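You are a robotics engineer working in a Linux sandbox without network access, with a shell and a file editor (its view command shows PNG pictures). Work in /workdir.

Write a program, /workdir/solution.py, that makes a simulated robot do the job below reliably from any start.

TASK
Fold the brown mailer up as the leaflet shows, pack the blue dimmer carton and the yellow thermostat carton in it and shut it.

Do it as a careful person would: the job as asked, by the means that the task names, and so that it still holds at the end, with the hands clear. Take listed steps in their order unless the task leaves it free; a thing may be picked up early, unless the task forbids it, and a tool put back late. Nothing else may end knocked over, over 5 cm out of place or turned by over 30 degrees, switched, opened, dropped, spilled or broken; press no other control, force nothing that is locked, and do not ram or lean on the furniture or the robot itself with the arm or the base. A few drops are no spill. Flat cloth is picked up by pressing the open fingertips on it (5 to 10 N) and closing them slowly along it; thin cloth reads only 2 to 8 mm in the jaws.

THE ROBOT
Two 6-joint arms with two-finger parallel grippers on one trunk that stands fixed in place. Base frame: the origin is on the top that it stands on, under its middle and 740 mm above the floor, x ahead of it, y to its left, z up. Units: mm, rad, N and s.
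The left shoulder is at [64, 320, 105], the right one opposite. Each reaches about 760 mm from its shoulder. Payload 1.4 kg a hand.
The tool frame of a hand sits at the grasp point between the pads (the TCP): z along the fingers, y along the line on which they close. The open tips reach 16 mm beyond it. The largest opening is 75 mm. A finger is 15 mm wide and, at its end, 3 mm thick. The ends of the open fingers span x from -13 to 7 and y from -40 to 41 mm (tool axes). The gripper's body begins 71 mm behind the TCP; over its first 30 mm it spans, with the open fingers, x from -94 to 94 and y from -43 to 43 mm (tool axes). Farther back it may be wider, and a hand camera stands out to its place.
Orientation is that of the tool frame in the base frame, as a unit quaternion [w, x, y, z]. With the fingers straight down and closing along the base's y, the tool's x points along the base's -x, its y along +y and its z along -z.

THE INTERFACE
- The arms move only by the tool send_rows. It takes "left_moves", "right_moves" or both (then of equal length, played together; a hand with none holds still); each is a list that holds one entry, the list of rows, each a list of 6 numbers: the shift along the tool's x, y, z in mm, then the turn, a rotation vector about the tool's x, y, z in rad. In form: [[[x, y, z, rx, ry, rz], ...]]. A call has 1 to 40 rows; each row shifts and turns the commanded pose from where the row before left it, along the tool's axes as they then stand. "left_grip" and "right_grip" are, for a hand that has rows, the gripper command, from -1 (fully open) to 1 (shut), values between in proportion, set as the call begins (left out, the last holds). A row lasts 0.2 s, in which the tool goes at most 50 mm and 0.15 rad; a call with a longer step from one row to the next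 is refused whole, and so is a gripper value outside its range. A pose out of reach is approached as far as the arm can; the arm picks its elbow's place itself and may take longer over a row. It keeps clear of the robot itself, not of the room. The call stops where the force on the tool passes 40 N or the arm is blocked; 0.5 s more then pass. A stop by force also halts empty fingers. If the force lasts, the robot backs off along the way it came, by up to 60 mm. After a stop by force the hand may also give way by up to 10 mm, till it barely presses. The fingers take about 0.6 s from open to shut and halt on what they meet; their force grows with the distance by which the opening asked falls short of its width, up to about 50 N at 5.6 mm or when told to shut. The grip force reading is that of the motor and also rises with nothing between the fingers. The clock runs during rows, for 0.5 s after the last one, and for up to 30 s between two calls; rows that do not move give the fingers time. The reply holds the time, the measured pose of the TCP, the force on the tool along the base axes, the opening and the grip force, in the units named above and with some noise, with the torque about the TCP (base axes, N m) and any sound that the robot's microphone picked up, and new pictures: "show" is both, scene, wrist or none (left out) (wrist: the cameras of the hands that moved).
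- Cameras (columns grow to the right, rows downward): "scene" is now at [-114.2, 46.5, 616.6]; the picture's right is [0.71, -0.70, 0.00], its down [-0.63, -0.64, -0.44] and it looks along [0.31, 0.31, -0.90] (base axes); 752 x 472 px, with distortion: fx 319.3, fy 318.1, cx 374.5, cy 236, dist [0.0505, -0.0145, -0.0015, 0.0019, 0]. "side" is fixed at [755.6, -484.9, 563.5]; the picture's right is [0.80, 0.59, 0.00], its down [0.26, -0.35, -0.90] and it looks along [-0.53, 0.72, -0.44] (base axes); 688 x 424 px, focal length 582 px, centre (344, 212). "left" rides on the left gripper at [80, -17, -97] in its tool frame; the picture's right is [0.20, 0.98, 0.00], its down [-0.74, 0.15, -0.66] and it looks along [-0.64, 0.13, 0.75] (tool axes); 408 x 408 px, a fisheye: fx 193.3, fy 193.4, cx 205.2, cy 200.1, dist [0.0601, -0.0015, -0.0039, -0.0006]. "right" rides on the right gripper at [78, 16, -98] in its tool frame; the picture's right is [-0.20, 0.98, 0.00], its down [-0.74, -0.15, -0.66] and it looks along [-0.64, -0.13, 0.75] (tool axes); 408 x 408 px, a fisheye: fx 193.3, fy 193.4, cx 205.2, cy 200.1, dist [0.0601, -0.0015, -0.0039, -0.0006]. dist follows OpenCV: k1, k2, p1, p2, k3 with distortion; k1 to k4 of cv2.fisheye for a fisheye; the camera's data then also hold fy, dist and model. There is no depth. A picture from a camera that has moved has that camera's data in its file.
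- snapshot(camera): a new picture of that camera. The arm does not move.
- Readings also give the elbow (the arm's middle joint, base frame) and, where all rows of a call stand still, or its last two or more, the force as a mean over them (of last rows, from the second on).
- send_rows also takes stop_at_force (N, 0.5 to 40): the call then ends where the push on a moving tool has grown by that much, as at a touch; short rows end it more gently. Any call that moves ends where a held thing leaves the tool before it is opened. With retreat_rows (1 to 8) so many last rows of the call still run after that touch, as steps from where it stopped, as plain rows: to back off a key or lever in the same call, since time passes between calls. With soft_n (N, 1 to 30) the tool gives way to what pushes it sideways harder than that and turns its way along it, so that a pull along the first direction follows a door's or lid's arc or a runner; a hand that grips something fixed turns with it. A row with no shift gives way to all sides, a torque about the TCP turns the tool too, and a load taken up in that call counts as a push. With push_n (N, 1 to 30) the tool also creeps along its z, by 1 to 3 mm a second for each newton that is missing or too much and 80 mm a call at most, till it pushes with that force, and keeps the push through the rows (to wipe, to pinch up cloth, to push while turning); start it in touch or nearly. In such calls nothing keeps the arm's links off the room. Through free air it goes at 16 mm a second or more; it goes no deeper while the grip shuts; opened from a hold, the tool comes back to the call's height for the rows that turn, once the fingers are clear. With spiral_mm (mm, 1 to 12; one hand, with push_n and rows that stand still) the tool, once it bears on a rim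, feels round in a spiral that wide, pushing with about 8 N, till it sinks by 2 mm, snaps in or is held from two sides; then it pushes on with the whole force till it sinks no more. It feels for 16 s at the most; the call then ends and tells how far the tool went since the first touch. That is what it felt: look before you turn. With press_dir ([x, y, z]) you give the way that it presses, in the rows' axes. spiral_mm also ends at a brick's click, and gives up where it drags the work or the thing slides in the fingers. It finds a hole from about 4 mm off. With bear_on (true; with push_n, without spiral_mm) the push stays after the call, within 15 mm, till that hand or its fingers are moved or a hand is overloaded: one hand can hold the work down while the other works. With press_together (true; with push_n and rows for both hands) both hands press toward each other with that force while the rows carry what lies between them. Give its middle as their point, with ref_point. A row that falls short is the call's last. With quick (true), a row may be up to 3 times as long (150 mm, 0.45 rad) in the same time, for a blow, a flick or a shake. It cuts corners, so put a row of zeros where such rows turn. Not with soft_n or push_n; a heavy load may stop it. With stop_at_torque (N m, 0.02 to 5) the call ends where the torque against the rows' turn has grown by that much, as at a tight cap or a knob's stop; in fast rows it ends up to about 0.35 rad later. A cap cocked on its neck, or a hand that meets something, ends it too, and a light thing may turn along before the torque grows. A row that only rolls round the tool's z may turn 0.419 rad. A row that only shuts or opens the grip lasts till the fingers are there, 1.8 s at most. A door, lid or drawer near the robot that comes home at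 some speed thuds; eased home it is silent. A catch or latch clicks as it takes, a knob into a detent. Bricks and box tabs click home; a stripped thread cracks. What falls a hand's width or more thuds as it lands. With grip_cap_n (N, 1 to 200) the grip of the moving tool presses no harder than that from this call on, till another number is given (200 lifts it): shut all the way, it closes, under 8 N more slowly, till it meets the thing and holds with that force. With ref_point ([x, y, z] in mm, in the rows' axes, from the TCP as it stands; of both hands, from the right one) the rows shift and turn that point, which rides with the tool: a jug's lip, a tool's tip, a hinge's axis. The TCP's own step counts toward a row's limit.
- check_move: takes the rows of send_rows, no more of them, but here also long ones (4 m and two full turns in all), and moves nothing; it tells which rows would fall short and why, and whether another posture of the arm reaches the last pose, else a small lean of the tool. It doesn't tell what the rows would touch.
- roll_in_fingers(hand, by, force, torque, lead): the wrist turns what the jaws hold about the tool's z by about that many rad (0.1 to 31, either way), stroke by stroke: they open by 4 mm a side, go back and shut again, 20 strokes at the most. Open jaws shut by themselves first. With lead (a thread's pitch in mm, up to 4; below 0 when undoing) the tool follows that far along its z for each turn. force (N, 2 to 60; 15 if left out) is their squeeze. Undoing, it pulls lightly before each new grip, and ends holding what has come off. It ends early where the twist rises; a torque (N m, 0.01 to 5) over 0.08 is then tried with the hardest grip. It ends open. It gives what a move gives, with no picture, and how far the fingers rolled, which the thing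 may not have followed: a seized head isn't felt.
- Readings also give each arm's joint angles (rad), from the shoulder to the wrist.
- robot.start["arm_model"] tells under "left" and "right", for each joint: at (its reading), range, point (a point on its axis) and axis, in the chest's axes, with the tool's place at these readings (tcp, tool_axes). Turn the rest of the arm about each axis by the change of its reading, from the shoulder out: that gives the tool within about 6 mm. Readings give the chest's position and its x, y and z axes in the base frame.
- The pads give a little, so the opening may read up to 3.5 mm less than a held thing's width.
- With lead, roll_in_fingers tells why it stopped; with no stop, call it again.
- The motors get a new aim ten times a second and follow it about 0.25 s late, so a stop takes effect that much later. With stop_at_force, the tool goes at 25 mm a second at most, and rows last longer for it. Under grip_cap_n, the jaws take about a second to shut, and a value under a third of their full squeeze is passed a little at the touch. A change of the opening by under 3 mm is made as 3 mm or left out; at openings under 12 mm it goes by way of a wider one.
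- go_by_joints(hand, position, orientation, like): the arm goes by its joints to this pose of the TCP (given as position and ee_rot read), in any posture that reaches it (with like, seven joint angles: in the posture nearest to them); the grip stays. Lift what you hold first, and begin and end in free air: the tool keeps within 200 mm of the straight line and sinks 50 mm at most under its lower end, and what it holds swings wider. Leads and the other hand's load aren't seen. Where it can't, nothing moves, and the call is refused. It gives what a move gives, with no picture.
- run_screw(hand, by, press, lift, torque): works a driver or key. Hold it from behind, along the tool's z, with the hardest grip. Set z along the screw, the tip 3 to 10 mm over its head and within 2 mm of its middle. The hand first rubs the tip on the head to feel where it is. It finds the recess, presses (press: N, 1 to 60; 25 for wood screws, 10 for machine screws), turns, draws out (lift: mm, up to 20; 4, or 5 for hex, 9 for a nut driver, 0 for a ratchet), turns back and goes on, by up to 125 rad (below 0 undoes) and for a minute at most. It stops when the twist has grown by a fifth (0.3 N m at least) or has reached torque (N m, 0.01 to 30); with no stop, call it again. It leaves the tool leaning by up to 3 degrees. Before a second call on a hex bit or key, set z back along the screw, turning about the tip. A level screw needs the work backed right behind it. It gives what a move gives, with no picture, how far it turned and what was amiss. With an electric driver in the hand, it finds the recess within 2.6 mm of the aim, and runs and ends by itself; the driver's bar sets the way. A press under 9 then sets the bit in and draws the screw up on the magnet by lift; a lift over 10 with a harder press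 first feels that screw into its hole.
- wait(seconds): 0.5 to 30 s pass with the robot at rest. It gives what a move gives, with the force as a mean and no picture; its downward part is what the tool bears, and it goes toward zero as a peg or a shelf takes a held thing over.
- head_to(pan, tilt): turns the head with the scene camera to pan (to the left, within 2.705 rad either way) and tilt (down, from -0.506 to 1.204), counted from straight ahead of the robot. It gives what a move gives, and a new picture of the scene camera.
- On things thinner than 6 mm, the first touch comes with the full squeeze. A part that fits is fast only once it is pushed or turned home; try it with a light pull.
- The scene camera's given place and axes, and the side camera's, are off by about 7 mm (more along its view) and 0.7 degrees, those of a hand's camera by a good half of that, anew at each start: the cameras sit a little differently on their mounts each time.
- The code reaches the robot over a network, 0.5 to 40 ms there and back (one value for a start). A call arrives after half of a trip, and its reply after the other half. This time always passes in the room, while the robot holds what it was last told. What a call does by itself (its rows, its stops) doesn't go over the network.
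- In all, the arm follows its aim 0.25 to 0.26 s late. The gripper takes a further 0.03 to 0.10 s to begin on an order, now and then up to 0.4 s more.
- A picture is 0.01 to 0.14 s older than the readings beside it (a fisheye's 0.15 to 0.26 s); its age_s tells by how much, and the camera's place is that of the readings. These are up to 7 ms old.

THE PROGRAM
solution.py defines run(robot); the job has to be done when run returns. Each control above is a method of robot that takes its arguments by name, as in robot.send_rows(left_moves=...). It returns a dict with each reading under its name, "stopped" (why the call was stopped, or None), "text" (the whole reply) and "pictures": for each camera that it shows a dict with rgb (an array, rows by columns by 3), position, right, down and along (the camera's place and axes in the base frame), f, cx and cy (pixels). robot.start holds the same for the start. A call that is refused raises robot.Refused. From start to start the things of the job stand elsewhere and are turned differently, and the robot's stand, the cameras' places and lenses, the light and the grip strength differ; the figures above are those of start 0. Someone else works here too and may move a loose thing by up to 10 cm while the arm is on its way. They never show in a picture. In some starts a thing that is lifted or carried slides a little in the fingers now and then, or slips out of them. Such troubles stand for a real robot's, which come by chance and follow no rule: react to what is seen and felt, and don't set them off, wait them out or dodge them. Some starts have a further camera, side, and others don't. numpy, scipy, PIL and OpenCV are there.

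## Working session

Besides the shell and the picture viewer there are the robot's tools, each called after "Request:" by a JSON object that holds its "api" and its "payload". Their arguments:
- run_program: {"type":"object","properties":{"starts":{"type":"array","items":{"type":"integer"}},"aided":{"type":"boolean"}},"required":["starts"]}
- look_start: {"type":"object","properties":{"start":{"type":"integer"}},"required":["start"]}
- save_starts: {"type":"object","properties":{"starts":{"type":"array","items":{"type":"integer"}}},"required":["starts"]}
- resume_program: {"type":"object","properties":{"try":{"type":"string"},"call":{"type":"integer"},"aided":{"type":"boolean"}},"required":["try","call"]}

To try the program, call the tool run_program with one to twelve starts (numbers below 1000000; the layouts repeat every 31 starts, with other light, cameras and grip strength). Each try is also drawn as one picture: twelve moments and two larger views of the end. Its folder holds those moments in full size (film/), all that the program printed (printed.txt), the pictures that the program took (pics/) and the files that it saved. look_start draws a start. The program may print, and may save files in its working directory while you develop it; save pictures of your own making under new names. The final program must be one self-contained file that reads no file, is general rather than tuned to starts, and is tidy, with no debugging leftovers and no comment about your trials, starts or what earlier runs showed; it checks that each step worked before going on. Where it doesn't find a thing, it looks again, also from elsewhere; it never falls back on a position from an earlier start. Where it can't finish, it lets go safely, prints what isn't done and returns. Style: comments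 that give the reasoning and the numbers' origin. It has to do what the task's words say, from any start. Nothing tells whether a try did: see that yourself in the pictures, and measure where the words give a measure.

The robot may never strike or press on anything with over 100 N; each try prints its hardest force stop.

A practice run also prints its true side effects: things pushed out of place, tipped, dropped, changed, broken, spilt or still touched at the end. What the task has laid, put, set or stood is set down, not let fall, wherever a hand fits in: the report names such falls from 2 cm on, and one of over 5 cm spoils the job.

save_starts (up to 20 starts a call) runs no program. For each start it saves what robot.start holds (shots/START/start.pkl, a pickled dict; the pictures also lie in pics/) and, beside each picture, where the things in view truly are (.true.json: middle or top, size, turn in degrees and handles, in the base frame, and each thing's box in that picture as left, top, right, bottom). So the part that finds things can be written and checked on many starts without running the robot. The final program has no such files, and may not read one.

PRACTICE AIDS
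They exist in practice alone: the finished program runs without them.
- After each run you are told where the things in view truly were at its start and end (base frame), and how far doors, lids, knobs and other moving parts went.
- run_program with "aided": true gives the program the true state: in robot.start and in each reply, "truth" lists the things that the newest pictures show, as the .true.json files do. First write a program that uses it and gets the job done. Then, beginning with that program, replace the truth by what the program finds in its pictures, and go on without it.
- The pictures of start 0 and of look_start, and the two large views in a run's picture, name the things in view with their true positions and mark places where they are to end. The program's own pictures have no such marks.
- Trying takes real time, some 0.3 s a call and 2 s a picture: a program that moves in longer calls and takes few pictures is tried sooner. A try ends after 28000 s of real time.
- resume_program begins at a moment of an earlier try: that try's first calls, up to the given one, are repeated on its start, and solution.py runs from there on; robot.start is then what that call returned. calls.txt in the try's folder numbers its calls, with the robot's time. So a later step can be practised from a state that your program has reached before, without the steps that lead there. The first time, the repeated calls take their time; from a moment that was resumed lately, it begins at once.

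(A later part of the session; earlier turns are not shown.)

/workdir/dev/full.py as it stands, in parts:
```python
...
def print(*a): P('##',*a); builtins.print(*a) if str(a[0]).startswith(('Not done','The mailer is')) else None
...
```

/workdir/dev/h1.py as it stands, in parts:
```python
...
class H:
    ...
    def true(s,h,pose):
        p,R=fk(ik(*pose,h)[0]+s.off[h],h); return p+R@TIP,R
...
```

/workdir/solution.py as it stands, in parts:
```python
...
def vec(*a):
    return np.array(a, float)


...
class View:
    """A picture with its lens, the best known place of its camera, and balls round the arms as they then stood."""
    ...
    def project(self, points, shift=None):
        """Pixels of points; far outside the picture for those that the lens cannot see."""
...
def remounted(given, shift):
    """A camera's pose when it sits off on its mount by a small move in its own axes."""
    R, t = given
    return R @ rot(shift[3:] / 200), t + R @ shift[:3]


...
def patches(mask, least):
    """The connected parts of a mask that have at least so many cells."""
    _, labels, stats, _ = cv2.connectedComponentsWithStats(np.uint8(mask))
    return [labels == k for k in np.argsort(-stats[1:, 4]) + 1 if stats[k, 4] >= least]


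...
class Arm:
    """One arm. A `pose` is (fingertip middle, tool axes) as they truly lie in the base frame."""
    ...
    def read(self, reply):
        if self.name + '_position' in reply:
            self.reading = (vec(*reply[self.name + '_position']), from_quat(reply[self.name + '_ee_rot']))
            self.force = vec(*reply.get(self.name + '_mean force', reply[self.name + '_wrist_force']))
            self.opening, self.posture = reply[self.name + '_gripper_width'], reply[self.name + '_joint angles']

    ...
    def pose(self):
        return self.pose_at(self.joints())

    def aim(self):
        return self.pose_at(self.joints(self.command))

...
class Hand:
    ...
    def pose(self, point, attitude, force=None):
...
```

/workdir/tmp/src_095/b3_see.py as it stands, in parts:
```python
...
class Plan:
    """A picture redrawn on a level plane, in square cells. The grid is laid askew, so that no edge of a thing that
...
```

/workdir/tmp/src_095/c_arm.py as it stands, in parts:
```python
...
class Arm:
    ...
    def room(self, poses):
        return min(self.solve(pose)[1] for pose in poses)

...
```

```bash
cd /workdir; cat tmp/t14.py; cat > tmp/t15.py <<'E'
import sys,pickle,glob,numpy as np
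np.set_printoptions(precision=0,suppress=True,linewidth=200)
for r in sys.argv[1:]:
    f=sorted(glob.glob(f'runs/{r}/state*.pkl'))[0]; s=pickle.load(open(f,'rb')); room=s['room']
    P=room['points']; print(r,'outline',room['outline'].tolist())
    hi=P[P[:,2]==480]; print(' wall pts',len(hi), hi[::4,:2].round().tolist())
E
python3 tmp/t15.py 095_start109 095_start115 095_start95 095_start108; python3 tmp/t14.py '09[45]_start*' | head -50
```

```text
# blocked arms: joints, lowest balls, nearest obstacles
import sys,pickle,glob,os,re; sys.path.insert(0,'/workdir'); os.chdir('/workdir/tmp')
from solution import *
import builtins; print=builtins.print
np.set_printoptions(precision=0)
st=pickle.load(open('../shots/0/start.pkl','rb')); A={n:Arm(n,st) for n in('left','right')}
for d in sorted(glob.glob(f'../runs/{sys.argv[1]}')):
    if not os.path.exists(d+'/log.pkl'): continue
    try: L=pickle.load(open(d+'/log.pkl','rb'))
    except Exception: continue
    for e in L[1:]:
        for a in A.values(): a.read(e['reply'])
        s=e['reply'].get('stopped') or ''
        if 'blocked' not in s and 'limit' not in s: continue
        a=A['left' if 'left hand' in s else 'right']; a.command,a.offset,_=e['cmd'][a.name]; q=a.joints(); B=a.balls()
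        print(d[8:],e['n'],e['tag'][:14],a.name[0],s[s.find(':'):][:52],'q',(q*57.3).round(),'tip',a.pose()[0],'elbow',e['reply'].get(a.name+'_elbow'),'fore',B[24,:3],B[31,:3],B[32,:3],'behind',B[-1,:3])
095_start109 outline [[-542.2926635742188, -1215.4031982421875], [364.71783447265625, -1303.7928466796875], [572.7373657226562, 830.7987060546875], [-334.27313232421875, 919.1883544921875]]
 wall pts 35 [[-485.0, -475.0], [-469.0, -311.0], [-453.0, -147.0], [-437.0, 18.0], [-421.0, 182.0], [-405.0, 346.0], [-389.0, 510.0], [99.0, 892.0], [272.0, 875.0]]
095_start115 outline [[-53.671878814697266, -443.3143310546875], [745.7578125, -446.39996337890625], [750.8844604492188, 881.8384399414062], [-48.54522705078125, 884.924072265625]]
 wall pts 45 [[746.0, -461.0], [568.0, -461.0], [390.0, -460.0], [213.0, -459.0], [35.0, -459.0], [764.0, 467.0], [764.0, 301.0], [763.0, 135.0], [762.0, -31.0], [762.0, -197.0], [761.0, -363.0], [174.0, 899.0]]
095_start95 outline [[-53.231719970703125, 659.61572265625], [-52.009490966796875, -641.959716796875], [741.7269287109375, -641.21435546875], [740.504638671875, 660.361083984375]]
 wall pts 60 [[-53.0, 675.0], [123.0, 675.0], [300.0, 675.0], [476.0, 675.0], [652.0, 675.0], [521.0, -656.0], [345.0, -657.0], [168.0, -657.0], [-8.0, -657.0], [756.0, 450.0], [756.0, 282.0], [756.0, 115.0], [756.0, -53.0], [756.0, -221.0], [756.0, -389.0]]
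095_start108 outline [[-781.383056640625, -226.13473510742188], [-216.11392211914062, -787.3948974609375], [704.5562133789062, 139.85153198242188], [139.28707885742188, 701.1116943359375]]
 wall pts 48 [[-525.0, 54.0], [-406.0, 173.0], [-287.0, 293.0], [-168.0, 413.0], [-50.0, 532.0], [69.0, 652.0], [-289.0, -736.0], [-415.0, -611.0], [244.0, 618.0], [370.0, 493.0], [495.0, 369.0], [621.0, 244.0]]
094_start77 191 fold the left  l : the arm was blocked (forearm on something outside) q [-76. -57. 156.  37. -25. -74.] tip [157. 101.  72.] elbow [10.1, 496.2, 248.0] fore [ 78. 252. 270.] [ 18. 486. 308.] [101. 162. 255.] behind [  5. 538. 255.]
094_start77 208 fold the left  l : the arm was blocked (forearm on something outside) q [-74. -56. 156.  35. -23. -73.] tip [161.  99.  70.] elbow [3.1, 490.9, 252.1] fore [ 81. 249. 267.] [ 12. 480. 312.] [108. 160. 253.] behind [ -3. 533. 261.]
094_start77 234 fold the left  l : the arm was blocked; the commanded pose is now the q [-54. -52. 159.  27.  -8. -70.] tip [196. 100.  59.] elbow [-51.0, 451.1, 268.9] fore [105. 247. 254.] [-34. 435. 327.] [160. 172. 243.] behind [-70. 484. 283.]
094_start77 238 fold the left  l : the arm was blocked (upper arm on something outsid q [-54. -52. 156.  35.  -9. -70.] tip [187. 116.  57.] elbow [-51.2, 451.0, 268.9] fore [105. 247. 267.] [-37. 438. 327.] [160. 173. 247.] behind [-71. 485. 280.]
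094_start77 252 fold the left  l : the arm was blocked; the commanded pose is now the q [-57. -52. 159.  27. -11. -71.] tip [193.  99.  59.] elbow [-42.9, 456.9, 267.0] fore [101. 246. 254.] [-28. 442. 325.] [153. 168. 243.] behind [-61. 492. 281.]
094_start77 256 fold the left  l : the arm was blocked (upper arm on something outsid q [-56. -52. 155.  36. -12. -73.] tip [187. 118.  57.] elbow [-43.7, 457.0, 267.9] fore [102. 246. 269.] [-31. 444. 327.] [153. 170. 248.] behind [-63. 492. 279.]
094_start84 30  r : the force on the tool passed its limit at 40 N (th q [50. 38. 78. 69.  4. 33.] tip [286.  -1.   4.] elbow [179.0, -160.0, 312.0] fore [321.  28. 260.] [ 179. -139.  369.] [357.  71. 184.] behind [ 135. -190.  335.]
094_start84 115 raise the back r : the arm was blocked (forearm on something outside) q [ 33. -31. 158.  13. -24.  61.] tip [205. -71.  57.] elbow [-38.1, -362.0, 331.1] fore [ 140. -236.  235.] [ -25. -341.  382.] [ 219. -186.  222.] behind [ -86. -380.  361.]
094_start84 119 raise the back r : the arm was blocked; the commanded pose is now the q [ 29. -33. 156.  24. -26.  59.] tip [192. -91.  52.] elbow [-47.1, -360.0, 327.0] fore [ 143. -243.  246.] [ -36. -342.  380.] [ 223. -199.  221.] behind [ -98. -376.  355.]
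095_start109 264 fold the right r : the arm was blocked (forearm on something outside) q [ 53. -68. 158.  42.  19.  59.] tip [ 209. -167.   57.] elbow [-77.9, -478.0, 202.0] fore [  88. -283.  257.] [ -61. -478.  255.] [ 145. -209.  245.] behind [ -88. -513.  195.]
095_start109 268 fold the right r : the arm was blocked (forearm on something outside) q [ 53. -69. 158.  43.  19.  59.] tip [ 207. -169.   57.] elbow [-75.1, -481.1, 202.3] fore [  88. -284.  258.] [ -59. -479.  254.] [ 144. -209.  245.] behind [ -86. -514.  194.]
095_start109 363 fold the right r : the arm was blocked (forearm on something outside) q [ 54. -67. 158.  42.  20.  59.] tip [ 210. -170.   52.] elbow [-72.8, -480.0, 206.9] fore [  90. -280.  256.] [ -55. -477.  260.] [ 145. -205.  242.] behind [ -83. -514.  201.]
095_start109 367 fold the right r : the arm was blocked (forearm on something outside) q [ 55. -66. 155.  50.  25.  65.] tip [ 206. -191.   54.] elbow [-68.1, -480.7, 212.1] fore [  90. -280.  269.] [ -52. -479.  265.] [ 143. -205.  245.] behind [ -77. -515.  204.]
095_start115 30  r : the force on the tool passed its limit at 40 N (th q [50. 39. 77. 68.  5. 32.] tip [292.   4.   4.] elbow [179.0, -159.2, 312.0] fore [320.  31. 262.] [ 178. -138.  368.] [357.  75. 187.] behind [ 136. -189.  333.]
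095_start115 117 raise the back r : the arm was blocked (forearm on something outside) q [ 35. -30. 159.   7. -22.  64.] tip [209. -61.  56.] elbow [-30.0, -362.9, 335.0] fore [ 139. -233.  228.] [ -15. -341.  384.] [ 216. -179.  220.] behind [ -75. -383.  367.]
095_start115 121 raise the back r : the arm was blocked (forearm on something outside) q [ 32. -31. 157.  19. -24.  61.] tip [192. -82.  44.] elbow [-36.8, -360.8, 331.9] fore [ 143. -237.  237.] [ -23. -342.  383.] [ 220. -188.  214.] behind [ -84. -380.  362.]
```

```bash
cd /workdir; ls runs/095_start109 | head -30; ls runs/095_start109/pics | head -20; ls shots | head -50
```

```text
calls.txt
film
film.png
log.pkl
out.txt
pics
printed.txt
solution.py
state115.pkl
state144.pkl
state258.pkl
state357.pkl
state438.pkl
state472.pkl
state504.pkl
state541.pkl
state555.pkl
state594.pkl
state618.pkl
state653.pkl
state673.pkl
state711.pkl
state750.pkl
state757.pkl
state77.pkl
state774.pkl
state791.pkl
state808.pkl
state825.pkl
000_left.json
000_left.png
000_right.json
000_right.png
000_scene.json
000_scene.png
000_side.json
000_side.png
001_scene.json
001_scene.png
002_scene.json
002_scene.png
003_scene.json
003_scene.png
007_scene.json
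007_scene.png
009_left.json
009_left.png
011_left.json
011_left.png
0
1
10
11
12
13
14
15
16
17
18
19
2
20
21
22
23
24
25
26
27
28
29
3
30
4
5
6
7
8
9
```

```bash
cd /workdir; python3 - <<'E'
import json,glob,pickle,numpy as np
np.set_printoptions(precision=0,suppress=True,linewidth=200)
for s in (16,22,15):
    names={}
    for f in glob.glob(f'shots/{s}/pics/*.true.json'):
        d=json.load(open(f))
        for t in (d if isinstance(d,list) else d.get('things',d)):
            names[t['name']]=t
    for n,t in names.items():
        if 'mailer' not in n: print(s,n,{k:v for k,v in t.items() if k not in('name','box')})
s=pickle.load(open('runs/095_start109/state258.pkl','rb')); P=s['room']['points']
m=(P[:,0]<100)&(P[:,0]>-350)&(P[:,1]<-200)
for z in range(0,300,30): 
    Q=P[m&(P[:,2]==z)]
    if len(Q): print(z,len(Q),Q[:,:2].min(0),Q[:,:2].max(0))
d=np.linalg.norm(P-[-88,-513,195],axis=1); print(P[d.argmin()],d.min())
E
ls runs/095_start109/film; ls runs/095_start109/pics | grep scene.png | head
```

```text
16 blue dimmer carton {'centre': [99.0, 649.0, 19.0], 'size': [75.0, 50.0, 22.0], 'yaw': -142.0, 'tilt': 0, 'foot_top_z': [8.0, 30.0]}
16 yellow thermostat carton {'centre': [155.0, 578.0, 17.0], 'size': [62.0, 42.0, 18.0], 'yaw': -142.0, 'tilt': 0, 'foot_top_z': [8.0, 26.0]}
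22 blue dimmer carton {'centre': [244.0, -169.0, 19.0], 'size': [75.0, 50.0, 22.0], 'yaw': -150.0, 'tilt': 0, 'foot_top_z': [8.0, 30.0]}
22 yellow thermostat carton {'centre': [290.0, -246.0, 17.0], 'size': [62.0, 42.0, 18.0], 'yaw': -150.0, 'tilt': 0, 'foot_top_z': [8.0, 26.0]}
22 order board {'centre': [266.0, -206.0, 4.0], 'size': [130.0, 190.0, 8.0], 'yaw': -150.0, 'tilt': 0, 'foot_top_z': [0.0, 8.0]}
15 blue dimmer carton {'centre': [385.0, 104.0, 19.0], 'size': [75.0, 50.0, 22.0], 'yaw': -125.0, 'tilt': 0, 'foot_top_z': [8.0, 30.0]}
15 yellow thermostat carton {'centre': [458.0, 52.0, 17.0], 'size': [62.0, 42.0, 18.0], 'yaw': -125.0, 'tilt': 0, 'foot_top_z': [8.0, 26.0]}
15 order board {'centre': [420.0, 79.0, 4.0], 'size': [130.0, 190.0, 8.0], 'yaw': -125.0, 'tilt': 0, 'foot_top_z': [0.0, 8.0]}
0 74 [-350. -872.] [  99. -208.]
30 66 [-350. -868.] [  80. -222.]
60 53 [-348. -860.] [  83. -488.]
90 51 [-345. -875.] [  86. -502.]
120 49 [-341. -867.] [  89. -516.]
150 48 [-347. -882.] [  92. -530.]
180 45 [-331. -875.] [  95. -544.]
210 43 [-337. -867.] [  98. -558.]
240 42 [-343. -882.] [  77. -571.]
270 40 [-348. -877.] [  80. -585.]
[-128. -558.  180.] 61.72778271567278
00_0s.png
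01_682s.png
02_875s.png
03_1079s.png
04_1377s.png
05_1606s.png
06_1648s.png
07_1703s.png
08_1840s.png
09_1959s.png
10_2003s.png
11_2054s.png
000_scene.png
001_scene.png
002_scene.png
003_scene.png
007_scene.png
025_scene.png
026_scene.png
027_scene.png
028_scene.png
032_scene.png
```

View /workdir/runs/095_start109/pics/002_scene.png

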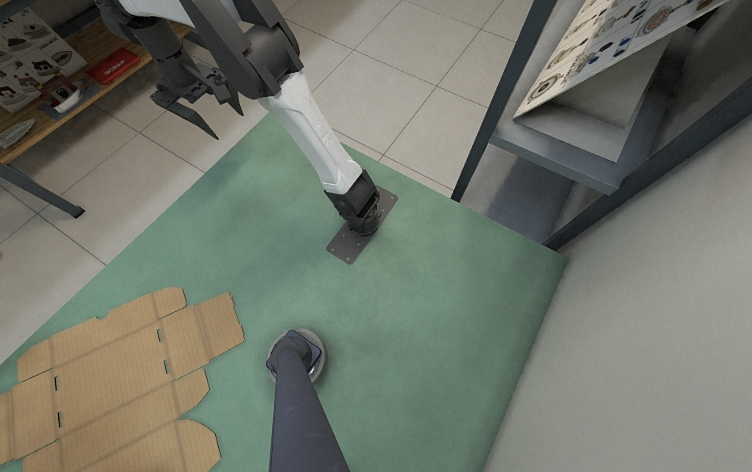

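View /workdir/runs/095_start115/pics/002_scene.png

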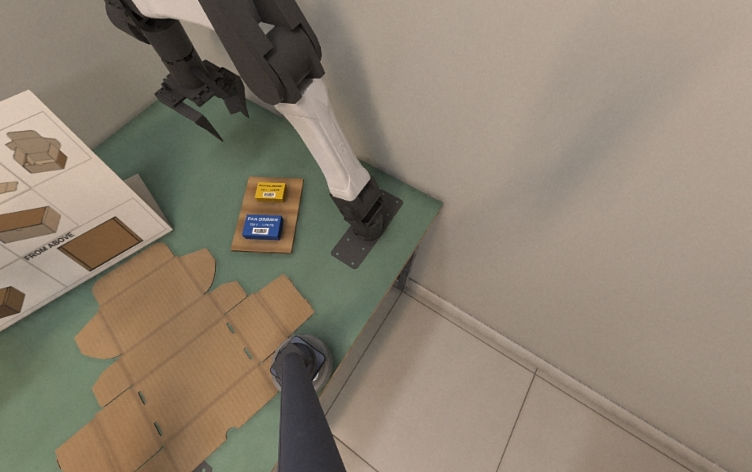

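```bash
cd /workdir; cat src/b_flat.py | head -75; cat tmp/dry.py
```

```text
# ------------------------------------------------------------------ the flat blank
# Mailer axes: origin under the middle of the floor panel, X along the front wall, Y toward the
# lid. Sizes (mm) are measured on the blank; the card is 3 mm thick.

# Free edges of the +X half; None breaks the line at slits and tabs, which show badly.
OUTLINE = [(10, -121.3), (90, -121.3), None, (91, -119.5), (119.5, -117.3), (145, -103.5), (145, -64.5), None,
           (147, -60), (156, -60), None, (163, -56), (223, -53), (223, -42), None, (223, -18), (223, 18), None,
           (223, 42), (223, 53), (163, 56), None, (156, 60), (147, 60), None, (145, 64.5), (145, 103.5),
           (119.5, 117.3), None, (100, 129), (116, 143.5), (128, 160), (135.5, 173), (135.5, 208), (83, 227), None,
           (77, 238), (77, 270), (74, 281), (66, 289), (55, 291.5), (0, 291.5)]
SLOTS = [(84.2, 18), (84.2, 43), (89.3, 43), (89.3, 18), (84.2, 18), None,
         (84.2, -43), (84.2, -18), (89.3, -18), (89.3, -43), (84.2, -43)]


def edge_points(line, spacing=4):
    """Points and outward normals along a line of the +X half and its mirror image."""
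    out = []
    for a, b in zip(line, line[1:]):
        if a and b:
            a, b = vec(*a, 0), vec(*b, 0)
            n = max(1, int(np.linalg.norm(b - a) / spacing))
            out += [np.r_[a + (b - a) * (i + .5) / n, np.cross(unit(b - a), UP)] for i in range(n)]
    out = np.vstack([out, np.array(out) * [-1, 1, 1, -1, 1, 1]])
    return out[:, :3], out[:, 3:]


RIM, WITH_SLOTS = edge_points(OUTLINE), edge_points(OUTLINE + [None] + SLOTS)


def placed(pose, points):
    """Base-frame places of points given in mailer axes; pose is (x, y, yaw)."""
    return np.asarray(points, float) @ rot_z(pose[2]).T + vec(pose[0], pose[1], 0)


def within(pose, points):
    return (np.asarray(points, float) - vec(pose[0], pose[1], 0)) @ rot_z(pose[2])


def redness(view):
    """log(R/G): above 0.1 on card, below -0.06 on the green top, whatever the shade."""
    return np.log((view.smooth[..., 0] + 6) / (view.smooth[..., 1] + 6))


def cardness(view):
    """+1 on card, -1 on the green top, 0 on whatever else may hide either."""
    red, (r, g, b) = redness(view), np.moveaxis(view.smooth + 6, 2, 0)
    return ((red > .1) & (red < .5) & (g > b * 1.05) & (g > 35)) * 1. - ((red < -.06) & (g > b) & (g > 35))


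def outline_probes(depth):
    """Points (mailer axes) `depth` inside and outside the blank's outline, and +1 or -1 for each."""
    points, out = RIM[0][::2], RIM[1][::2]
    return np.vstack([points - out * depth, points + out * depth]), np.repeat([1., -1.], len(points))


def aim_camera(view, pose):
    """Turn a hand's camera, which may be read 10 degrees wrong, to where the blank's outline matches best."""
    card, (points, signs) = cv2.GaussianBlur(cardness(view), (0, 0), 2), outline_probes(7)
    points, span = placed(pose, points), np.arange(-12, 13, 1.5)
    turns = [np.r_[0, 0, 0, view.R @ vec(a, b, c) * RAD * 200] for a in span for b in span for c in (-6, -3, 0, 3, 6)]
    view.move(max(turns, key=lambda turn: sample(card, view.project(points, turn)) @ signs))


def fit_camera(view, pose, reaches=(12, 7, 4, 3, 2.5)):
    """Move a view's camera till the flat blank at `pose` lies on its outline in the picture.
    Gives the information matrix of that camera pose, or None where too little shows."""
    red, turn = redness(view), rot_z(pose[2])
    for reach in reaches:
        flat, out = RIM if reach > 5 else WITH_SLOTS
        points, out = placed(pose, flat), out @ turn.T
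        points[:, 2] = np.where(((view.t - points) * out).sum(1) > 0, 0, 3)   # near edges show their foot
        uv, n = view.across(points, np.cross(UP, out), out)
        s, v = profiles(red, uv, n, reach + 2)
        lit = profiles(view.smooth[..., 1], uv, n, reach + 2)[1] > 30
# dry run of the whole job against an ideal robot with mocked vision. dry.py START...
import sys,pickle,json,os,io,numpy as np,time
sys.path.insert(0,'/workdir'); os.makedirs('/workdir/tmp/dry',exist_ok=True); os.chdir('/workdir/tmp/dry')
import solution as S
from scipy.spatial.transform import Rotation as Rot
class Fake:
    class Refused(Exception): pass
    def __init__(s,st):
        s.start=pickle.load(open(f'../../shots/{st}/start.pkl','rb')); s.T={t['name']:t for t in json.load(open(f'../../shots/{st}/pics/000_scene.true.json'))['things']}
        s.cur=dict(s.start); s.cur['stopped']=None; s.cur['text']=''
    def send_rows(s,**k):
        for h in('left','right'):
            if h+'_moves' in k:
                p=np.array(s.cur[h+'_position'],float);R=S.from_quat(s.cur[h+'_ee_rot']); assert len(k[h+'_moves'][0])<=40; n=len(k[h+'_moves'][0])
                if h+'_grip' in k: s.cur[h+'_gripper_width']=37.5*(1-k[h+'_grip'])
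                for r in k[h+'_moves'][0]:
                    assert np.linalg.norm(r[:3])<=50 and np.linalg.norm(r[3:])<=.15,r
                    p=p+R@r[:3];R=R@S.rot(r[3:])
                q=Rot.from_matrix(R).as_quat(); s.cur[h+'_position']=list(p); s.cur[h+'_ee_rot']=[q[3],*q[:3]]
        s.cur['t']+=.2*n+.5
        return dict(s.cur,heard='click')
    def __getattr__(s,n): return lambda **k:dict(s.cur)
class Sg:
    def doubt(s,m): return 0,1
S.see_mailer=lambda v,g,o:(g[0].copy(),Sg()); S.follow_mailer=lambda v,m,o:(m.copy(),Sg())
def enter(s,pose,view,shots):
    s.poses.append(pose); s.looks+=[(a,) for a,v in shots.items() for _ in v]; return pose
S.Survey.enter=enter; S.Body.seen=S.Body.surveyed=S.Body.carton_seen=lambda *a:None
_l=S.Arm.loaded
S.Body.holds=lambda *a,**k:True
_mv=S.Body.move
_st=S.stroke
def stroke(b,m,paths):
    _st(b,m,paths)
    if not b.rehearses: S.P('   stroke from',(m.pose*[1,1,1/S.RAD]).round())
S.stroke=stroke
_c=S.carry
def carry(b,m,**k):
    _c(b,m,**k)
    if not b.rehearses: S.P('   carry to',(m.pose*[1,1,1/S.RAD]).round(),k['arm'].name,k['side'],k['x'])
S.carry=carry
S.Body.where=lambda b,a,e:e
_View=S.View
def head_view(b,pan=0):
    if not hasattr(b,'v0'): b.v0=_View(b.robot.start['pictures']['scene'],b.balls())
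    return b.v0
S.Body.head_view=head_view; S.Body.hand_view=lambda b,a:None
_suf=S.Rehearsal.suffer
def suffer(s,x):
    if x>s.strain:
        f=sys._getframe(1); l=f.f_locals; g=f.f_back
        while g.f_code.co_name in('go','reach','travel','touch','follow','bear','grip','together'): g=g.f_back
        S.WHY=(round(float(x),2),f.f_code.co_name,open(S.__file__).read().split('\n')[f.f_lineno-1].strip()[12:34] if os.environ.get('W') else '',l['arm'].name if 'arm' in l else '',g.f_code.co_name,g.f_lineno,str(l['pose'][0].round()) if 'pose' in l else '')
    _suf(s,x)
if os.environ.get('W'):
    S.Rehearsal.suffer=suffer; _pl=S.Body.planned
    def planned(b,step,cost,goal,least):
        c=b.robot.job.strain(step.trials,9,goal); _pl(b,step,cost,goal,least)
        if c>.3: S.P('      why',S.WHY)
        if goal is not None:
            c=b.robot.job.strain(step.trials,9,step.places[0])
            if c>.3: S.P('      ideal',S.WHY)
    S.Body.planned=planned
_mar=S.cv2.minAreaRect
def one(st):
    F=Fake(st); S._OUT=io.StringIO(); S.pickle=type('p',(),{'dump':staticmethod(lambda *a:None)}); S.open=lambda *a:None
    def find(c,view,area,room,m):
        if c.pose is None: t=F.T[c.name]; c.pose=S.vec(*t['centre'][:2],(t['yaw']+90)*S.RAD); c.foot=8
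        return True
    S.Carton.find=find
    S.cv2.minAreaRect=(lambda p:_mar(np.vstack([p,np.float32([[200,p[:,1].max()-1280]])]))) if F.start['head pan, tilt'][0]>.3 and st not in(2,22,15) else _mar
    S.run(F); return f'######## {st}\n'+S._OUT.getvalue()
if __name__=='__main__':
    from multiprocessing import Pool
    with Pool(2) as p:
        for t in p.imap(one,[int(a) for a in sys.argv[1:]]):
            L=[l for l in t.split('\n') if l and (os.environ.get('V') or not (l.startswith('==') and l.endswith('#1')) and not ('plan' in l and '->' not in l and float(l.split('here ')[1].split()[0])<.5))]
            print('\n'.join(L),flush=True)
```

```bash
cd /workdir; grep -n "class Plan" -A48 src/b3_see.py; cat > tmp/t16.py <<'E'
# room from the logged head pictures of runs
import sys,pickle,glob,os; sys.path.insert(0,'/workdir'); os.chdir('/workdir/tmp')
from solution import *
import builtins; print=builtins.print
np.set_printoptions(precision=0)
ims=[]
for d in sorted(glob.glob(f'../runs/{sys.argv[1]}')):
    fs=sorted(glob.glob(d+'/state*.pkl'))
    if not fs: continue
    s=pickle.load(open(fs[0],'rb')); L=pickle.load(open(d+'/log.pkl','rb'))
    H=[e for e in L[1:] if e['name']=='head_to']; k=[i for i,e in enumerate(H) if e['args']['pan']==1.0]
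    V=[View(e['reply']['pictures']['scene']) for i in k[:2] for e in H[i:i+3]]
    for v in V: v.R,v.t=remounted(v.given,s['head'])
    plans=[Plan(view, vec([-500, -950, 0], [-500, 950, 0], [850, -950, 0], [850, 950, 0]), 0, 7) for view in V]
    green=np.any([p.green&p.seen for p in plans],0); ps=patches(green,150)
    print(d[8:],[(int(p.sum()),plans[0].points[p].mean(0)[:2].round().tolist()) for p in ps], s['room']['outline'].round().astype(int).tolist())
    im=np.dstack([green*60,green*120,green*60]).astype(np.uint8); 
    for p in ps: im[p]=(0,255,0)
    im=cv2.resize(im,None,fx=1,fy=1); cv2.putText(im,d[13:],(2,12),0,.4,(255,255,255)); ims.append(im)
while len(ims)%6: ims.append(ims[0]*0)
cv2.imwrite('a.png',np.vstack([np.hstack(ims[i:i+6]) for i in range(0,len(ims),6)]))
E
python3 tmp/t16.py '09[45]_start*'
```

```text
7:class Plan:
8-    """A picture redrawn on a level plane, in square cells. The grid is laid askew, so that no edge of a thing that
9-    stands square to the robot runs along it."""
10-
11-    def __init__(self, view, points, margin, cell, height=0):
12-        self.eye, self.cell, self.height, self.axes, self.corner = view.t, cell, height, rot_z(.4), np.zeros(2)
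13-        spots = self.cells(points)
14-        self.corner = spots.min(0) - margin / cell
15-        u, v = np.meshgrid(*(np.arange(n) for n in np.ptp(spots, axis=0) + 2 * margin / cell))
16-        self.points = self.place(np.dstack([u, v]))
17-        self.pixels = view.project(self.points).astype(np.float32)
18-        self.colour = self.redraw(view.smooth)
19-        self.seen = self.redraw(np.ones(view.smooth.shape[:2])) > .99
20-        red, yellow = tints(self.colour)
21-        self.warmth, lit = red + yellow, self.colour.max(2) > 35
22-        self.green = lit & (red < -.09) & (yellow > -.05)
23-        self.blue = lit & (yellow < -.22) & (red < -.17)
24-        self.yellow = lit & (yellow > .68) & (red < .4)
25-
26-    def redraw(self, image):
27-        return cv2.remap(image.astype(np.float32), self.pixels, None, cv2.INTER_LINEAR)
28-
29-    def grown(self, mask, by):
30-        disc = cv2.getStructuringElement(cv2.MORPH_ELLIPSE, (2 * int(np.ceil(by / self.cell)) + 1,) * 2)
31-        return cv2.dilate(np.uint8(mask), disc) > 0
32-
33-    def filled(self, mask, by):
34-        """A mask without its holes and gaps of up to twice `by` mm."""
35-        return ~self.grown(~self.grown(mask, by), by)
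36-
37-    def cells(self, points):
38-        """The cells in which points show."""
39-        rays = np.asarray(points) - self.eye
40-        return ((self.eye + rays * (self.height - self.eye[2]) / rays[..., 2:]) @ self.axes)[..., :2] / self.cell - self.corner
41-
42-    def place(self, cells):
43-        return ((np.asarray(cells) + self.corner) * self.cell) @ self.axes[:, :2].T + self.height * UP
44-
45-    def covered(self, *clouds):
46-        """The cells behind convex things, each given by points that span it."""
47-        mask = np.zeros(self.seen.shape, np.uint8)
48-        for points in clouds:
49-            cv2.fillConvexPoly(mask, cv2.convexHull(np.int32(self.cells(points) * 16)), 1, shift=4)
50-        return mask > 0
51-
52-    def behind(self, balls):
53-        rays = self.points[::3, ::3] - self.eye
54-        rays, mask = rays / np.linalg.norm(rays, axis=2, keepdims=True), np.zeros(rays.shape[:2], bool)
55-        for ball in balls:
094_start62 [(13014, [-68.0, 71.0]), (820, [303.0, 506.0]), (429, [-198.0, -965.0])] [[-445, 798], [-435, -1307], [365, -1303], [356, 802]]
094_start64 [(7336, [335.0, 393.0]), (4558, [460.0, -411.0]), (1637, [34.0, -422.0])] [[-51, 660], [-50, -642], [740, -641], [740, 660]]
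094_start65 [(14611, [12.0, -168.0]), (193, [-126.0, -1112.0])] [[-395, -1312], [404, -1315], [411, 498], [-388, 502]]
094_start67 [(14375, [11.0, 146.0]), (399, [-129.0, -941.0])] [[-399, -1267], [398, -1269], [405, 792], [-393, 794]]
094_start70 [(13692, [12.0, 116.0]), (379, [-118.0, -930.0])] [[-398, 795], [-390, -1260], [409, -1258], [401, 798]]
094_start71 [(14023, [79.0, 155.0]), (464, [-43.0, -925.0]), (188, [-437.0, -758.0])] [[-559, -1250], [351, -1346], [579, 822], [-330, 918]]
094_start73 [(13935, [-42.0, 179.0]), (272, [-205.0, -778.0]), (199, [-245.0, -1138.0])] [[-450, -1357], [352, -1358], [356, 843], [-445, 845]]
094_start76 [(13944, [-32.0, 171.0]), (477, [-222.0, -930.0])] [[-444, -1275], [354, -1275], [354, 843], [-444, 843]]
094_start77 [(13586, [11.0, -38.0])] [[-783, -218], [-218, -787], [708, 134], [143, 702]]
094_start84 [(8312, [306.0, 528.0]), (5045, [366.0, -253.0])] [[-56, -442], [744, -446], [750, 854], [-50, 858]]
094_start85 [(14258, [1.0, -190.0]), (238, [-128.0, -1146.0])] [[-396, 495], [-395, -1369], [404, -1369], [403, 495]]
094_start87 [(13880, [-39.0, 121.0]), (323, [-205.0, -872.0])] [[-444, -1101], [354, -1102], [356, 795], [-442, 796]]
095_start100 [(14238, [20.0, 101.0]), (455, [-124.0, -961.0]), (187, [-464.0, -750.0]), (177, [-381.0, 220.0])] [[-566, -1243], [333, -1317], [507, 783], [-393, 858]]
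095_start103 [(14190, [18.0, 133.0]), (314, [-128.0, -860.0])] [[-401, 794], [-387, -1104], [411, -1098], [397, 799]]
095_start105 [(14462, [23.0, -168.0])] [[-395, -817], [403, -819], [406, 496], [-393, 498]]
095_start106 [(14304, [2.0, -178.0])] [[-395, 496], [-394, -819], [404, -819], [403, 496]]
095_start108 [(13604, [5.0, -38.0])] [[-781, -226], [-216, -787], [705, 140], [139, 701]]
095_start109 [(13530, [94.0, 108.0]), (923, [-302.0, 618.0]), (481, [-31.0, -897.0]), (251, [-429.0, -770.0])] [[-542, -1215], [365, -1304], [573, 831], [-334, 919]]
095_start110 [(13855, [21.0, 96.0]), (339, [-129.0, -911.0])] [[-403, -1182], [396, -1186], [406, 792], [-393, 796]]
095_start115 [(8732, [322.0, 542.0]), (5026, [366.0, -256.0])] [[-54, -443], [746, -446], [751, 882], [-49, 885]]
095_start94 [(14345, [13.0, 142.0]), (468, [-121.0, -995.0])] [[-400, -1360], [399, -1363], [407, 793], [-391, 796]]
095_start95 [(7334, [334.0, 395.0]), (4499, [460.0, -407.0]), (1657, [36.0, -421.0])] [[-53, 660], [-52, -642], [742, -641], [741, 660]]
095_start97 [(14594, [18.0, -209.0]), (224, [-131.0, -1110.0])] [[-401, -1323], [397, -1328], [409, 495], [-388, 500]]
095_start99 [(13952, [10.0, 183.0]), (312, [-130.0, -829.0]), (201, [-375.0, 176.0]), (164, [-129.0, -1252.0]), (159, [-477.0, -704.0])] [[-603, -1331], [305, -1418], [520, 827], [-388, 914]]
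```

View /workdir/tmp/a.png

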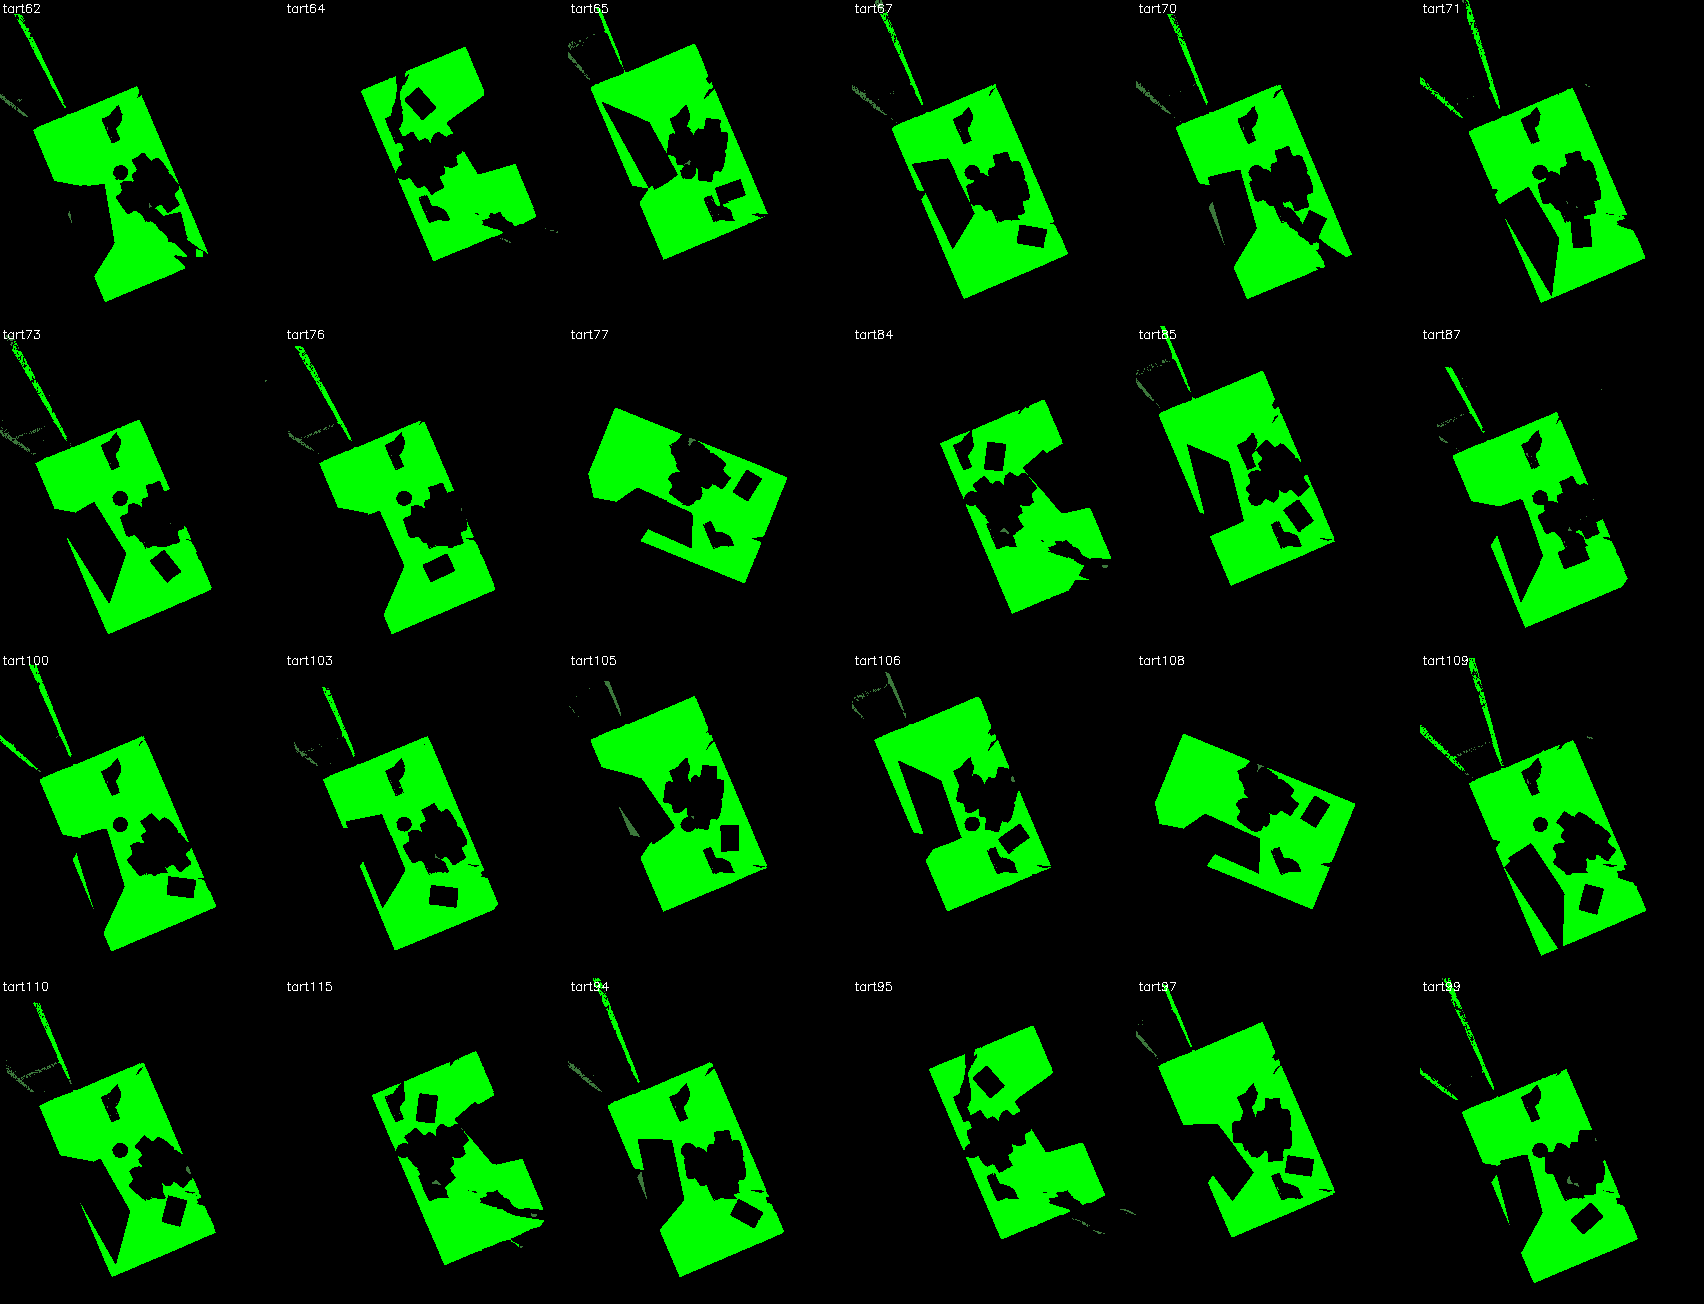

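```bash
cd /workdir/tmp; cat > q.py <<'E'
import sys,pickle,glob,os; sys.path.insert(0,'/workdir')
from solution import *
import builtins; print=builtins.print
def bp(d,k,pts):
    s=pickle.load(open(sorted(glob.glob(d+'/state*.pkl'))[0],'rb')); L=pickle.load(open(d+'/log.pkl','rb'))
    v=View(L[k]['reply']['pictures']['scene']); v.R,v.t=remounted(v.given,s['head'])
    for u,w,z in pts:
        r=least_squares(lambda x:v.project(vec(*x,z))-(u,w),[0,-300]); print((u,w,z),r.x)
bp('../runs/095_start115',2,[(442,203,0),(360,162,0),(158,100,0),(402,289,-740),(620,412,-740),(700,455,-740)])
bp('../runs/095_start109',2,[(567,256,0),(272,111,0),(454,200,0),(460,201,0),(548,246,0),(490,470,0)])
E
python3 q.py; python3 - <<'E'
import pickle
s=pickle.load(open('/workdir/shots/0/start.pkl','rb'))
print(s['arm_model']['right'])
E
```

```text
(442, 203, 0) [ -50.7 -442.2]
(360, 162, 0) [ 172.3 -437.3]
(158, 100, 0) [ 736.3 -311.4]
(402, 289, -740) [ -24.6 -416.2]
(620, 412, -740) [-934.7 -453.8]
(700, 455, -740) [-1197.   -470.5]
(567, 256, 0) [-336.9 -461.1]
(272, 111, 0) [ 447.9 -450.1]
(454, 200, 0) [ -80.5 -461. ]
(460, 201, 0) [ -93.2 -465.8]
(548, 246, 0) [-296.9 -462.5]
(490, 470, 0) [-350.4  -38.7]
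{'at': [0.00716, 0.46286, 0.0, 1.2816, 1.42768, 1.56451, 0.0082], 'range': [[-2.58309, 3.01942], [-1.53589, 2.05949], [0.0, 0.0], [0.03491, 3.05433], [-1.53589, 1.53589], [0.03491, 3.10669], [-2.05949, 2.05949]], 'point': [[60.0, -300.0, -40.9], [80.0, -299.8, 0.0], [80.0, -299.8, 0.0], [197.9, -299.0, 236.3], [449.5, -297.2, 253.0], [486.8, -296.9, 177.9], [446.2, -297.0, 143.8]], 'axis': [[0.0, 0.0, 1.0], [-0.0072, 1.0, 0.0], [0.0, 0.0, 0.0], [-0.0072, 1.0, 0.0], [-0.0072, 1.0, 0.0], [-0.9995, -0.0072, 0.0304], [-0.0305, 0.0061, -0.9995]], 'slides': [False, False, False, False, False, False, False], 'tcp': [398.2, -296.2, 14.2], 'tool_axes': [[-0.9995, 0.001, 0.0305], [0.0012, 1.0, 0.0061], [-0.0305, 0.0061, -0.9995]]}
```

```bash
cd /workdir/tmp; cat > q.py <<'E'
import sys,pickle,glob,os; sys.path.insert(0,'/workdir')
from solution import *
import builtins; print=builtins.print
np.set_printoptions(precision=0)
st=pickle.load(open('../shots/0/start.pkl','rb')); A={n:Arm(n,st) for n in('left','right')}
for d in sorted(glob.glob(f'../runs/095_start*')):
    L=pickle.load(open(d+'/log.pkl','rb')); out=[]; prev=None
    for e in L[1:]:
        for a in A.values(): a.read(e['reply'])
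        if e['tag']: break
        if e['name']!='send_rows': continue
        for a in A.values(): a.command,a.offset,_=e['cmd'][a.name]
        P_=[a.pose()[0] for a in A.values()]
        if all(p[2]<12 for p in P_):
            if prev is not None and max(np.linalg.norm(p-q) for p,q in zip(P_,prev))>25:
                out.append(f"{e['n']}:"+'/'.join(f'{np.linalg.norm((a.aim()[0]-a.pose()[0])[:2]):.0f}({np.linalg.norm(a.pose()[0]-q):.0f})' for a,q in zip(A.values(),prev)))
            prev=P_
        else: prev=None
    print(d[8:],' '.join(out))
E
python3 q.py; cd ..; head -30 runs/095_start115/out.txt | cut -c1-200; grep -n "def follow_mailer" -A16 src/b3_see.py
```

```text
095_start100 28:26(85)/58(128) 39:17(87)/39(259) 47:8(73)/22(211) 55:24(45)/22(218)
095_start103 30:16(187)/14(106) 38:20(182)/15(93)
095_start105 30:20(43)/29(169) 38:13(29)/15(143)
095_start106 30:8(58)/26(170) 38:33(40)/24(74)
095_start108 30:16(146)/13(143) 38:20(83)/24(101) 46:16(103)/29(95) 54:21(44)/26(29)
095_start109 30:14(295)/9(349) 41:8(91)/15(233) 49:11(81)/18(208) 57:34(31)/17(67)
095_start110 30:13(177)/23(151) 39:22(78)/26(124)
095_start115 30:28(443)/159(182) 47:6(78)/19(121) 55:9(30)/18(54) 63:5(7)/18(26)
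095_start94 30:10(127)/13(227) 38:10(55)/15(242) 46:11(6)/19(34)
095_start95 30:31(103)/13(105) 39:19(360)/111(268) 47:15(16)/17(165) 73:7(16)/19(43)
095_start97 30:10(88)/11(171) 38:20(37)/20(170)
095_start99 30:18(326)/17(336) 39:23(48)/17(96)
wall 06:03:48
   6 t11 seen [144. 107.] -105 d0.000 s0.96 e[-10.   -9.7] 0.0
   21 t37 seen [144. 107.] -105 d0.000 s0.96 e[-10.4 -10.3] 0.2
survey [1, 3, 3] [ 0.3 -0.  -0.  -1.2  0.6  4.1 -6.1 -1.1 -2.4] [ -0.1  -0.1  -0.   -3.3   1.6   1.2 -16.9   1.3  -1. ] [-0.8 -6.9 -3.2  0.4 -2.2  1. ] [-0.3] [0.7 0.5]
   plan raise the back wall: here inf -> [210.  75. -16.] 1.41 cpu9
   27 t59 seen [155. 117.] -105 d0.000 s0.87 e[ 0.5 -0.4] -0.2
  !! call 30 : stopped in row 34 (right hand): the force on the tool passed its limit at 40 N (the readings are from after the stop); the commanded pose is now the measured one
## stopped in row 34 (right hand): the force on the tool passed its limit at 40 N (the readings are from after the stop); the commanded pose is now the measured one
41 t88 seen [ 78. 172.] -30 d0.000 s0.86 e[1. 2.] 0.0 
   44 t96 seen [ 78. 172.] -30 d0.000 s0.81 e[1.2 1.9] 0.2
   49 t106 seen [162. 112.] -23 d0.000 s0.94 e[-0.3  1.2] -0.1
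   52 t111 seen [162. 112.] -23 d0.000 s0.82 e[-0.4  1. ] -0.0
   57 t118 seen [189.  89.] -20 d0.000 s0.88 e[-0.8  0.9] -0.3
   60 t122 seen [190.  89.] -20 d0.000 s0.86 e[-0.3  0.8] -0.2
   65 t130 seen [201.  80.] -18 d0.000 s0.89 e[0.6 1. ] -0.7
   68 t137 seen [201.  80.] -18 d0.000 s0.99 e[0.8 1.1] -0.7
   83 t164 seen [201.  80.] -18 d0.000 s0.99 e[0.7 1.1] -0.7
survey [2, 6, 6] [ 0.4 -0.1  0.1 -1.5  0.5  4.  -6.7 -2.3 -1.7] [  0.    0.1   0.2  -3.6   1.6   1.1 -16.9  -0.    1.3] [-3.3 -5.7 -3.5  0.9 -1.   0.2] [-0.4] [ 0.8 -1.1]
   plan raise the back wall: here 1.60 cpu21
== 83 t164 raise the back wall #1
   86 t178 seen [201.  79.] -17 d0.000 s0.91 e[ 0.9 -0.3] -0.5
  !! call 117 raise the back wall: stopped in row 5 (right hand): the arm was blocked (forearm on something outside); the commanded pose is now the measured one
## stopped in row 5 (right hand): the arm was blocked (forearm on something outside); the commanded pose is now the measured one
  !! call 121 raise the back wall: stopped in row 4 (right hand): the arm was blocked (forearm on something outside); the commanded pose is now the measured one
129 t272 seen [203.  80.] -17 d0.001 s1.00 e[-1.1 -0.5] -0.3 f31 b102(88) l-3(19) t7(-1) be+-20(-14) w+-14(0) fe-11 be--21(-14)
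   plan raise the front wall: here 0.92 -> [210.  95. -16.] 0.60 cpu29
   133 t295 seen [204.  83.] -18 d0.029 s0.61 e[-0.1  2.7] -1.3
   138 t303 seen [214.  89.] -16 d0.026 s0.71 e[0.2 0.4] -0.9
== 138 t303 raise the front wall #1
   141 t316 seen [213.  91.] -15 d0.065 s0.71 e[-1.1  1.9] -0.2
180:def follow_mailer(view, known, others):
181-    """The same for a mailer that may have been moved, but not folded. It stays put unless elsewhere fits much better."""
182-    rough = Sighting(view, known.cloud(), 150, 3.5, others)
183-    stayed, moved = known.copy(), known.copy()
184-    rough.shift(moved, range(-36, 37, 4))
185-    for mailer in (stayed, moved):
186-        rough.refine(mailer, {}, (2, 1.5))
187-    mailer = moved if rough.cost(moved.pose, moved.angles) < rough.cost(stayed.pose, stayed.angles) - 600 else stayed
188-    fine = Sighting(view, mailer.cloud(), 50, 2, others)
189-    fine.refine(mailer, {}, (3, 2, 1.5))
190-    return mailer, fine
```

```bash
cd /workdir; cat tmp/t10.py; for s in 115 94 100; do echo == $s; python3 tmp/t10.py 095_start$s | cut -c1-200 | head -40; done
```

```text
# ear sweeps: per sweep, finger radius/height, wall tip
import sys,pickle,glob,os,re; sys.path.insert(0,'/workdir'); os.chdir('/workdir/tmp')
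from solution import *
import builtins; print=builtins.print
st=pickle.load(open('../shots/0/start.pkl','rb')); arms={n:Arm(n,st) for n in('left','right')}
for d in sorted(glob.glob(f'../runs/{sys.argv[1]}*')):
    if not os.path.exists(d+'/log.pkl'): continue
    log=pickle.load(open(d+'/log.pkl','rb')); M=None; H={}; rows=[]; 
    def flush():
        global rows
        if rows: print(d[8:],rows[0],' '.join(rows[1:6]),'|',rows[-1])
        rows=[]
    cur=None
    for e in log:
        r=e['reply']
        for t in r.get('truth') or []:
            if t['name']=='brown mailer': M=vec(*t['centre'][:2],t['yaw']*RAD)
            elif 'now' in t: H[''.join(w[0] for w in t['name'].split()[2:])]=t['now']
        for A in arms.values(): A.read(r)
        if 'ears in' not in e['tag'] or not e['cmd']: flush(); cur=None; continue
        n='right' if 'right' in e['tag'] else 'left'; s=1 if n=='right' else -1
        A=arms[n]; A.command,A.offset,_=e['cmd'][n]; p=within(M,A.pose()[0])*[s,1,1]
        end=-1 if p[1]<0 else 1
        if e['name']=='wait': flush(); cur=None; continue
        if cur is None and p[2]<40 and 105<p[0]<140 and 75<abs(p[1])<125 and e['name']=='send_rows':
            cur=end; rows=[f"{e['n']} {n[0]}{'fb'[end>0]} w{H.get('fb'[end>0]+'w',0):.0f} e{H.get(n[0]+'fb'[end>0]+'e',0):.0f}:"]; continue
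        if cur is not None:
            k='fb'[cur>0]
            rows.append(f"[r{np.hypot(p[0]-90,p[1]-cur*65):.0f} z{p[2]:.0f} e{H.get(n[0]+k+'e',0):.0f} w{H.get(k+'w',0):.0f}]")
== 115
095_start115 211 rf w82 e-45: [r50 z24 e-40 w82] [r50 z29 e-40 w82] [r51 z49 e-40 w82] [r53 z37 e-40 w82] [r46 z39 e-40 w82] | [r47 z34 e-40 w82]
095_start115 224 rb w71 e-10: [r49 z25 e-3 w76] [r45 z26 e21 w76] [r43 z37 e55 w76] [r42 z37 e53 w76] [r31 z39 e73 w76] | [r46 z37 e62 w66]
095_start115 256 lf w82 e-34: [r42 z29 e3 w88] [r46 z27 e26 w88] [r43 z37 e55 w93] [r40 z37 e77 w92] [r43 z34 e101 w89] | [r44 z34 e155 w82]
095_start115 266 lb w72 e-14: [r39 z27 e7 w78] [r40 z28 e26 w79] [r48 z34 e67 w79] [r45 z37 e58 w79] [r40 z31 e73 w79] | [r47 z41 e135 w72]
== 94
095_start94 139 lf w89 e-38: [r46 z25 e-1 w90] [r49 z32 e28 w90] [r51 z39 e51 w93] [r43 z31 e68 w92] [r44 z32 e94 w91] | [r45 z33 e154 w81]
095_start94 149 lb w81 e-31: [r46 z24 e2 w82] [r47 z26 e28 w82] [r49 z36 e61 w83] [r45 z34 e56 w83] [r35 z35 e66 w83] | [r40 z37 e152 w79]
095_start94 179 rf w81 e-35: [r45 z28 e3 w87] [r47 z30 e28 w88] [r50 z40 e55 w92] [r48 z36 e50 w92] [r39 z29 e67 w92] | [r47 z35 e150 w78]
095_start94 191 rb w79 e-30: [r45 z27 e3 w83] [r46 z26 e26 w84] [r48 z36 e59 w84] [r45 z34 e55 w84] [r35 z36 e68 w84] | [r44 z38 e144 w67]
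== 100
095_start100 156 lf w83 e-1: [r50 z28 e4 w83] [r49 z29 e24 w86] [r52 z44 e60 w86] [r52 z38 e54 w86] [r41 z26 e60 w86] | [r40 z32 e149 w72]
095_start100 168 lb w82 e-37: [r47 z24 e3 w84] [r50 z26 e26 w84] [r48 z36 e56 w85] [r48 z34 e54 w85] [r33 z36 e64 w84] | [r40 z35 e151 w81]
095_start100 198 rf w71 e-1: [r43 z28 e5 w78] [r41 z29 e17 w91] [r47 z44 e58 w92] [r44 z39 e52 w92] [r35 z23 e61 w92] | [r44 z33 e152 w71]
095_start100 210 rb w81 e-35: [r42 z26 e6 w85] [r47 z27 e30 w86] [r50 z35 e60 w86] [r48 z32 e58 w86] [r35 z37 e73 w86] | [r45 z36 e144 w74]
```

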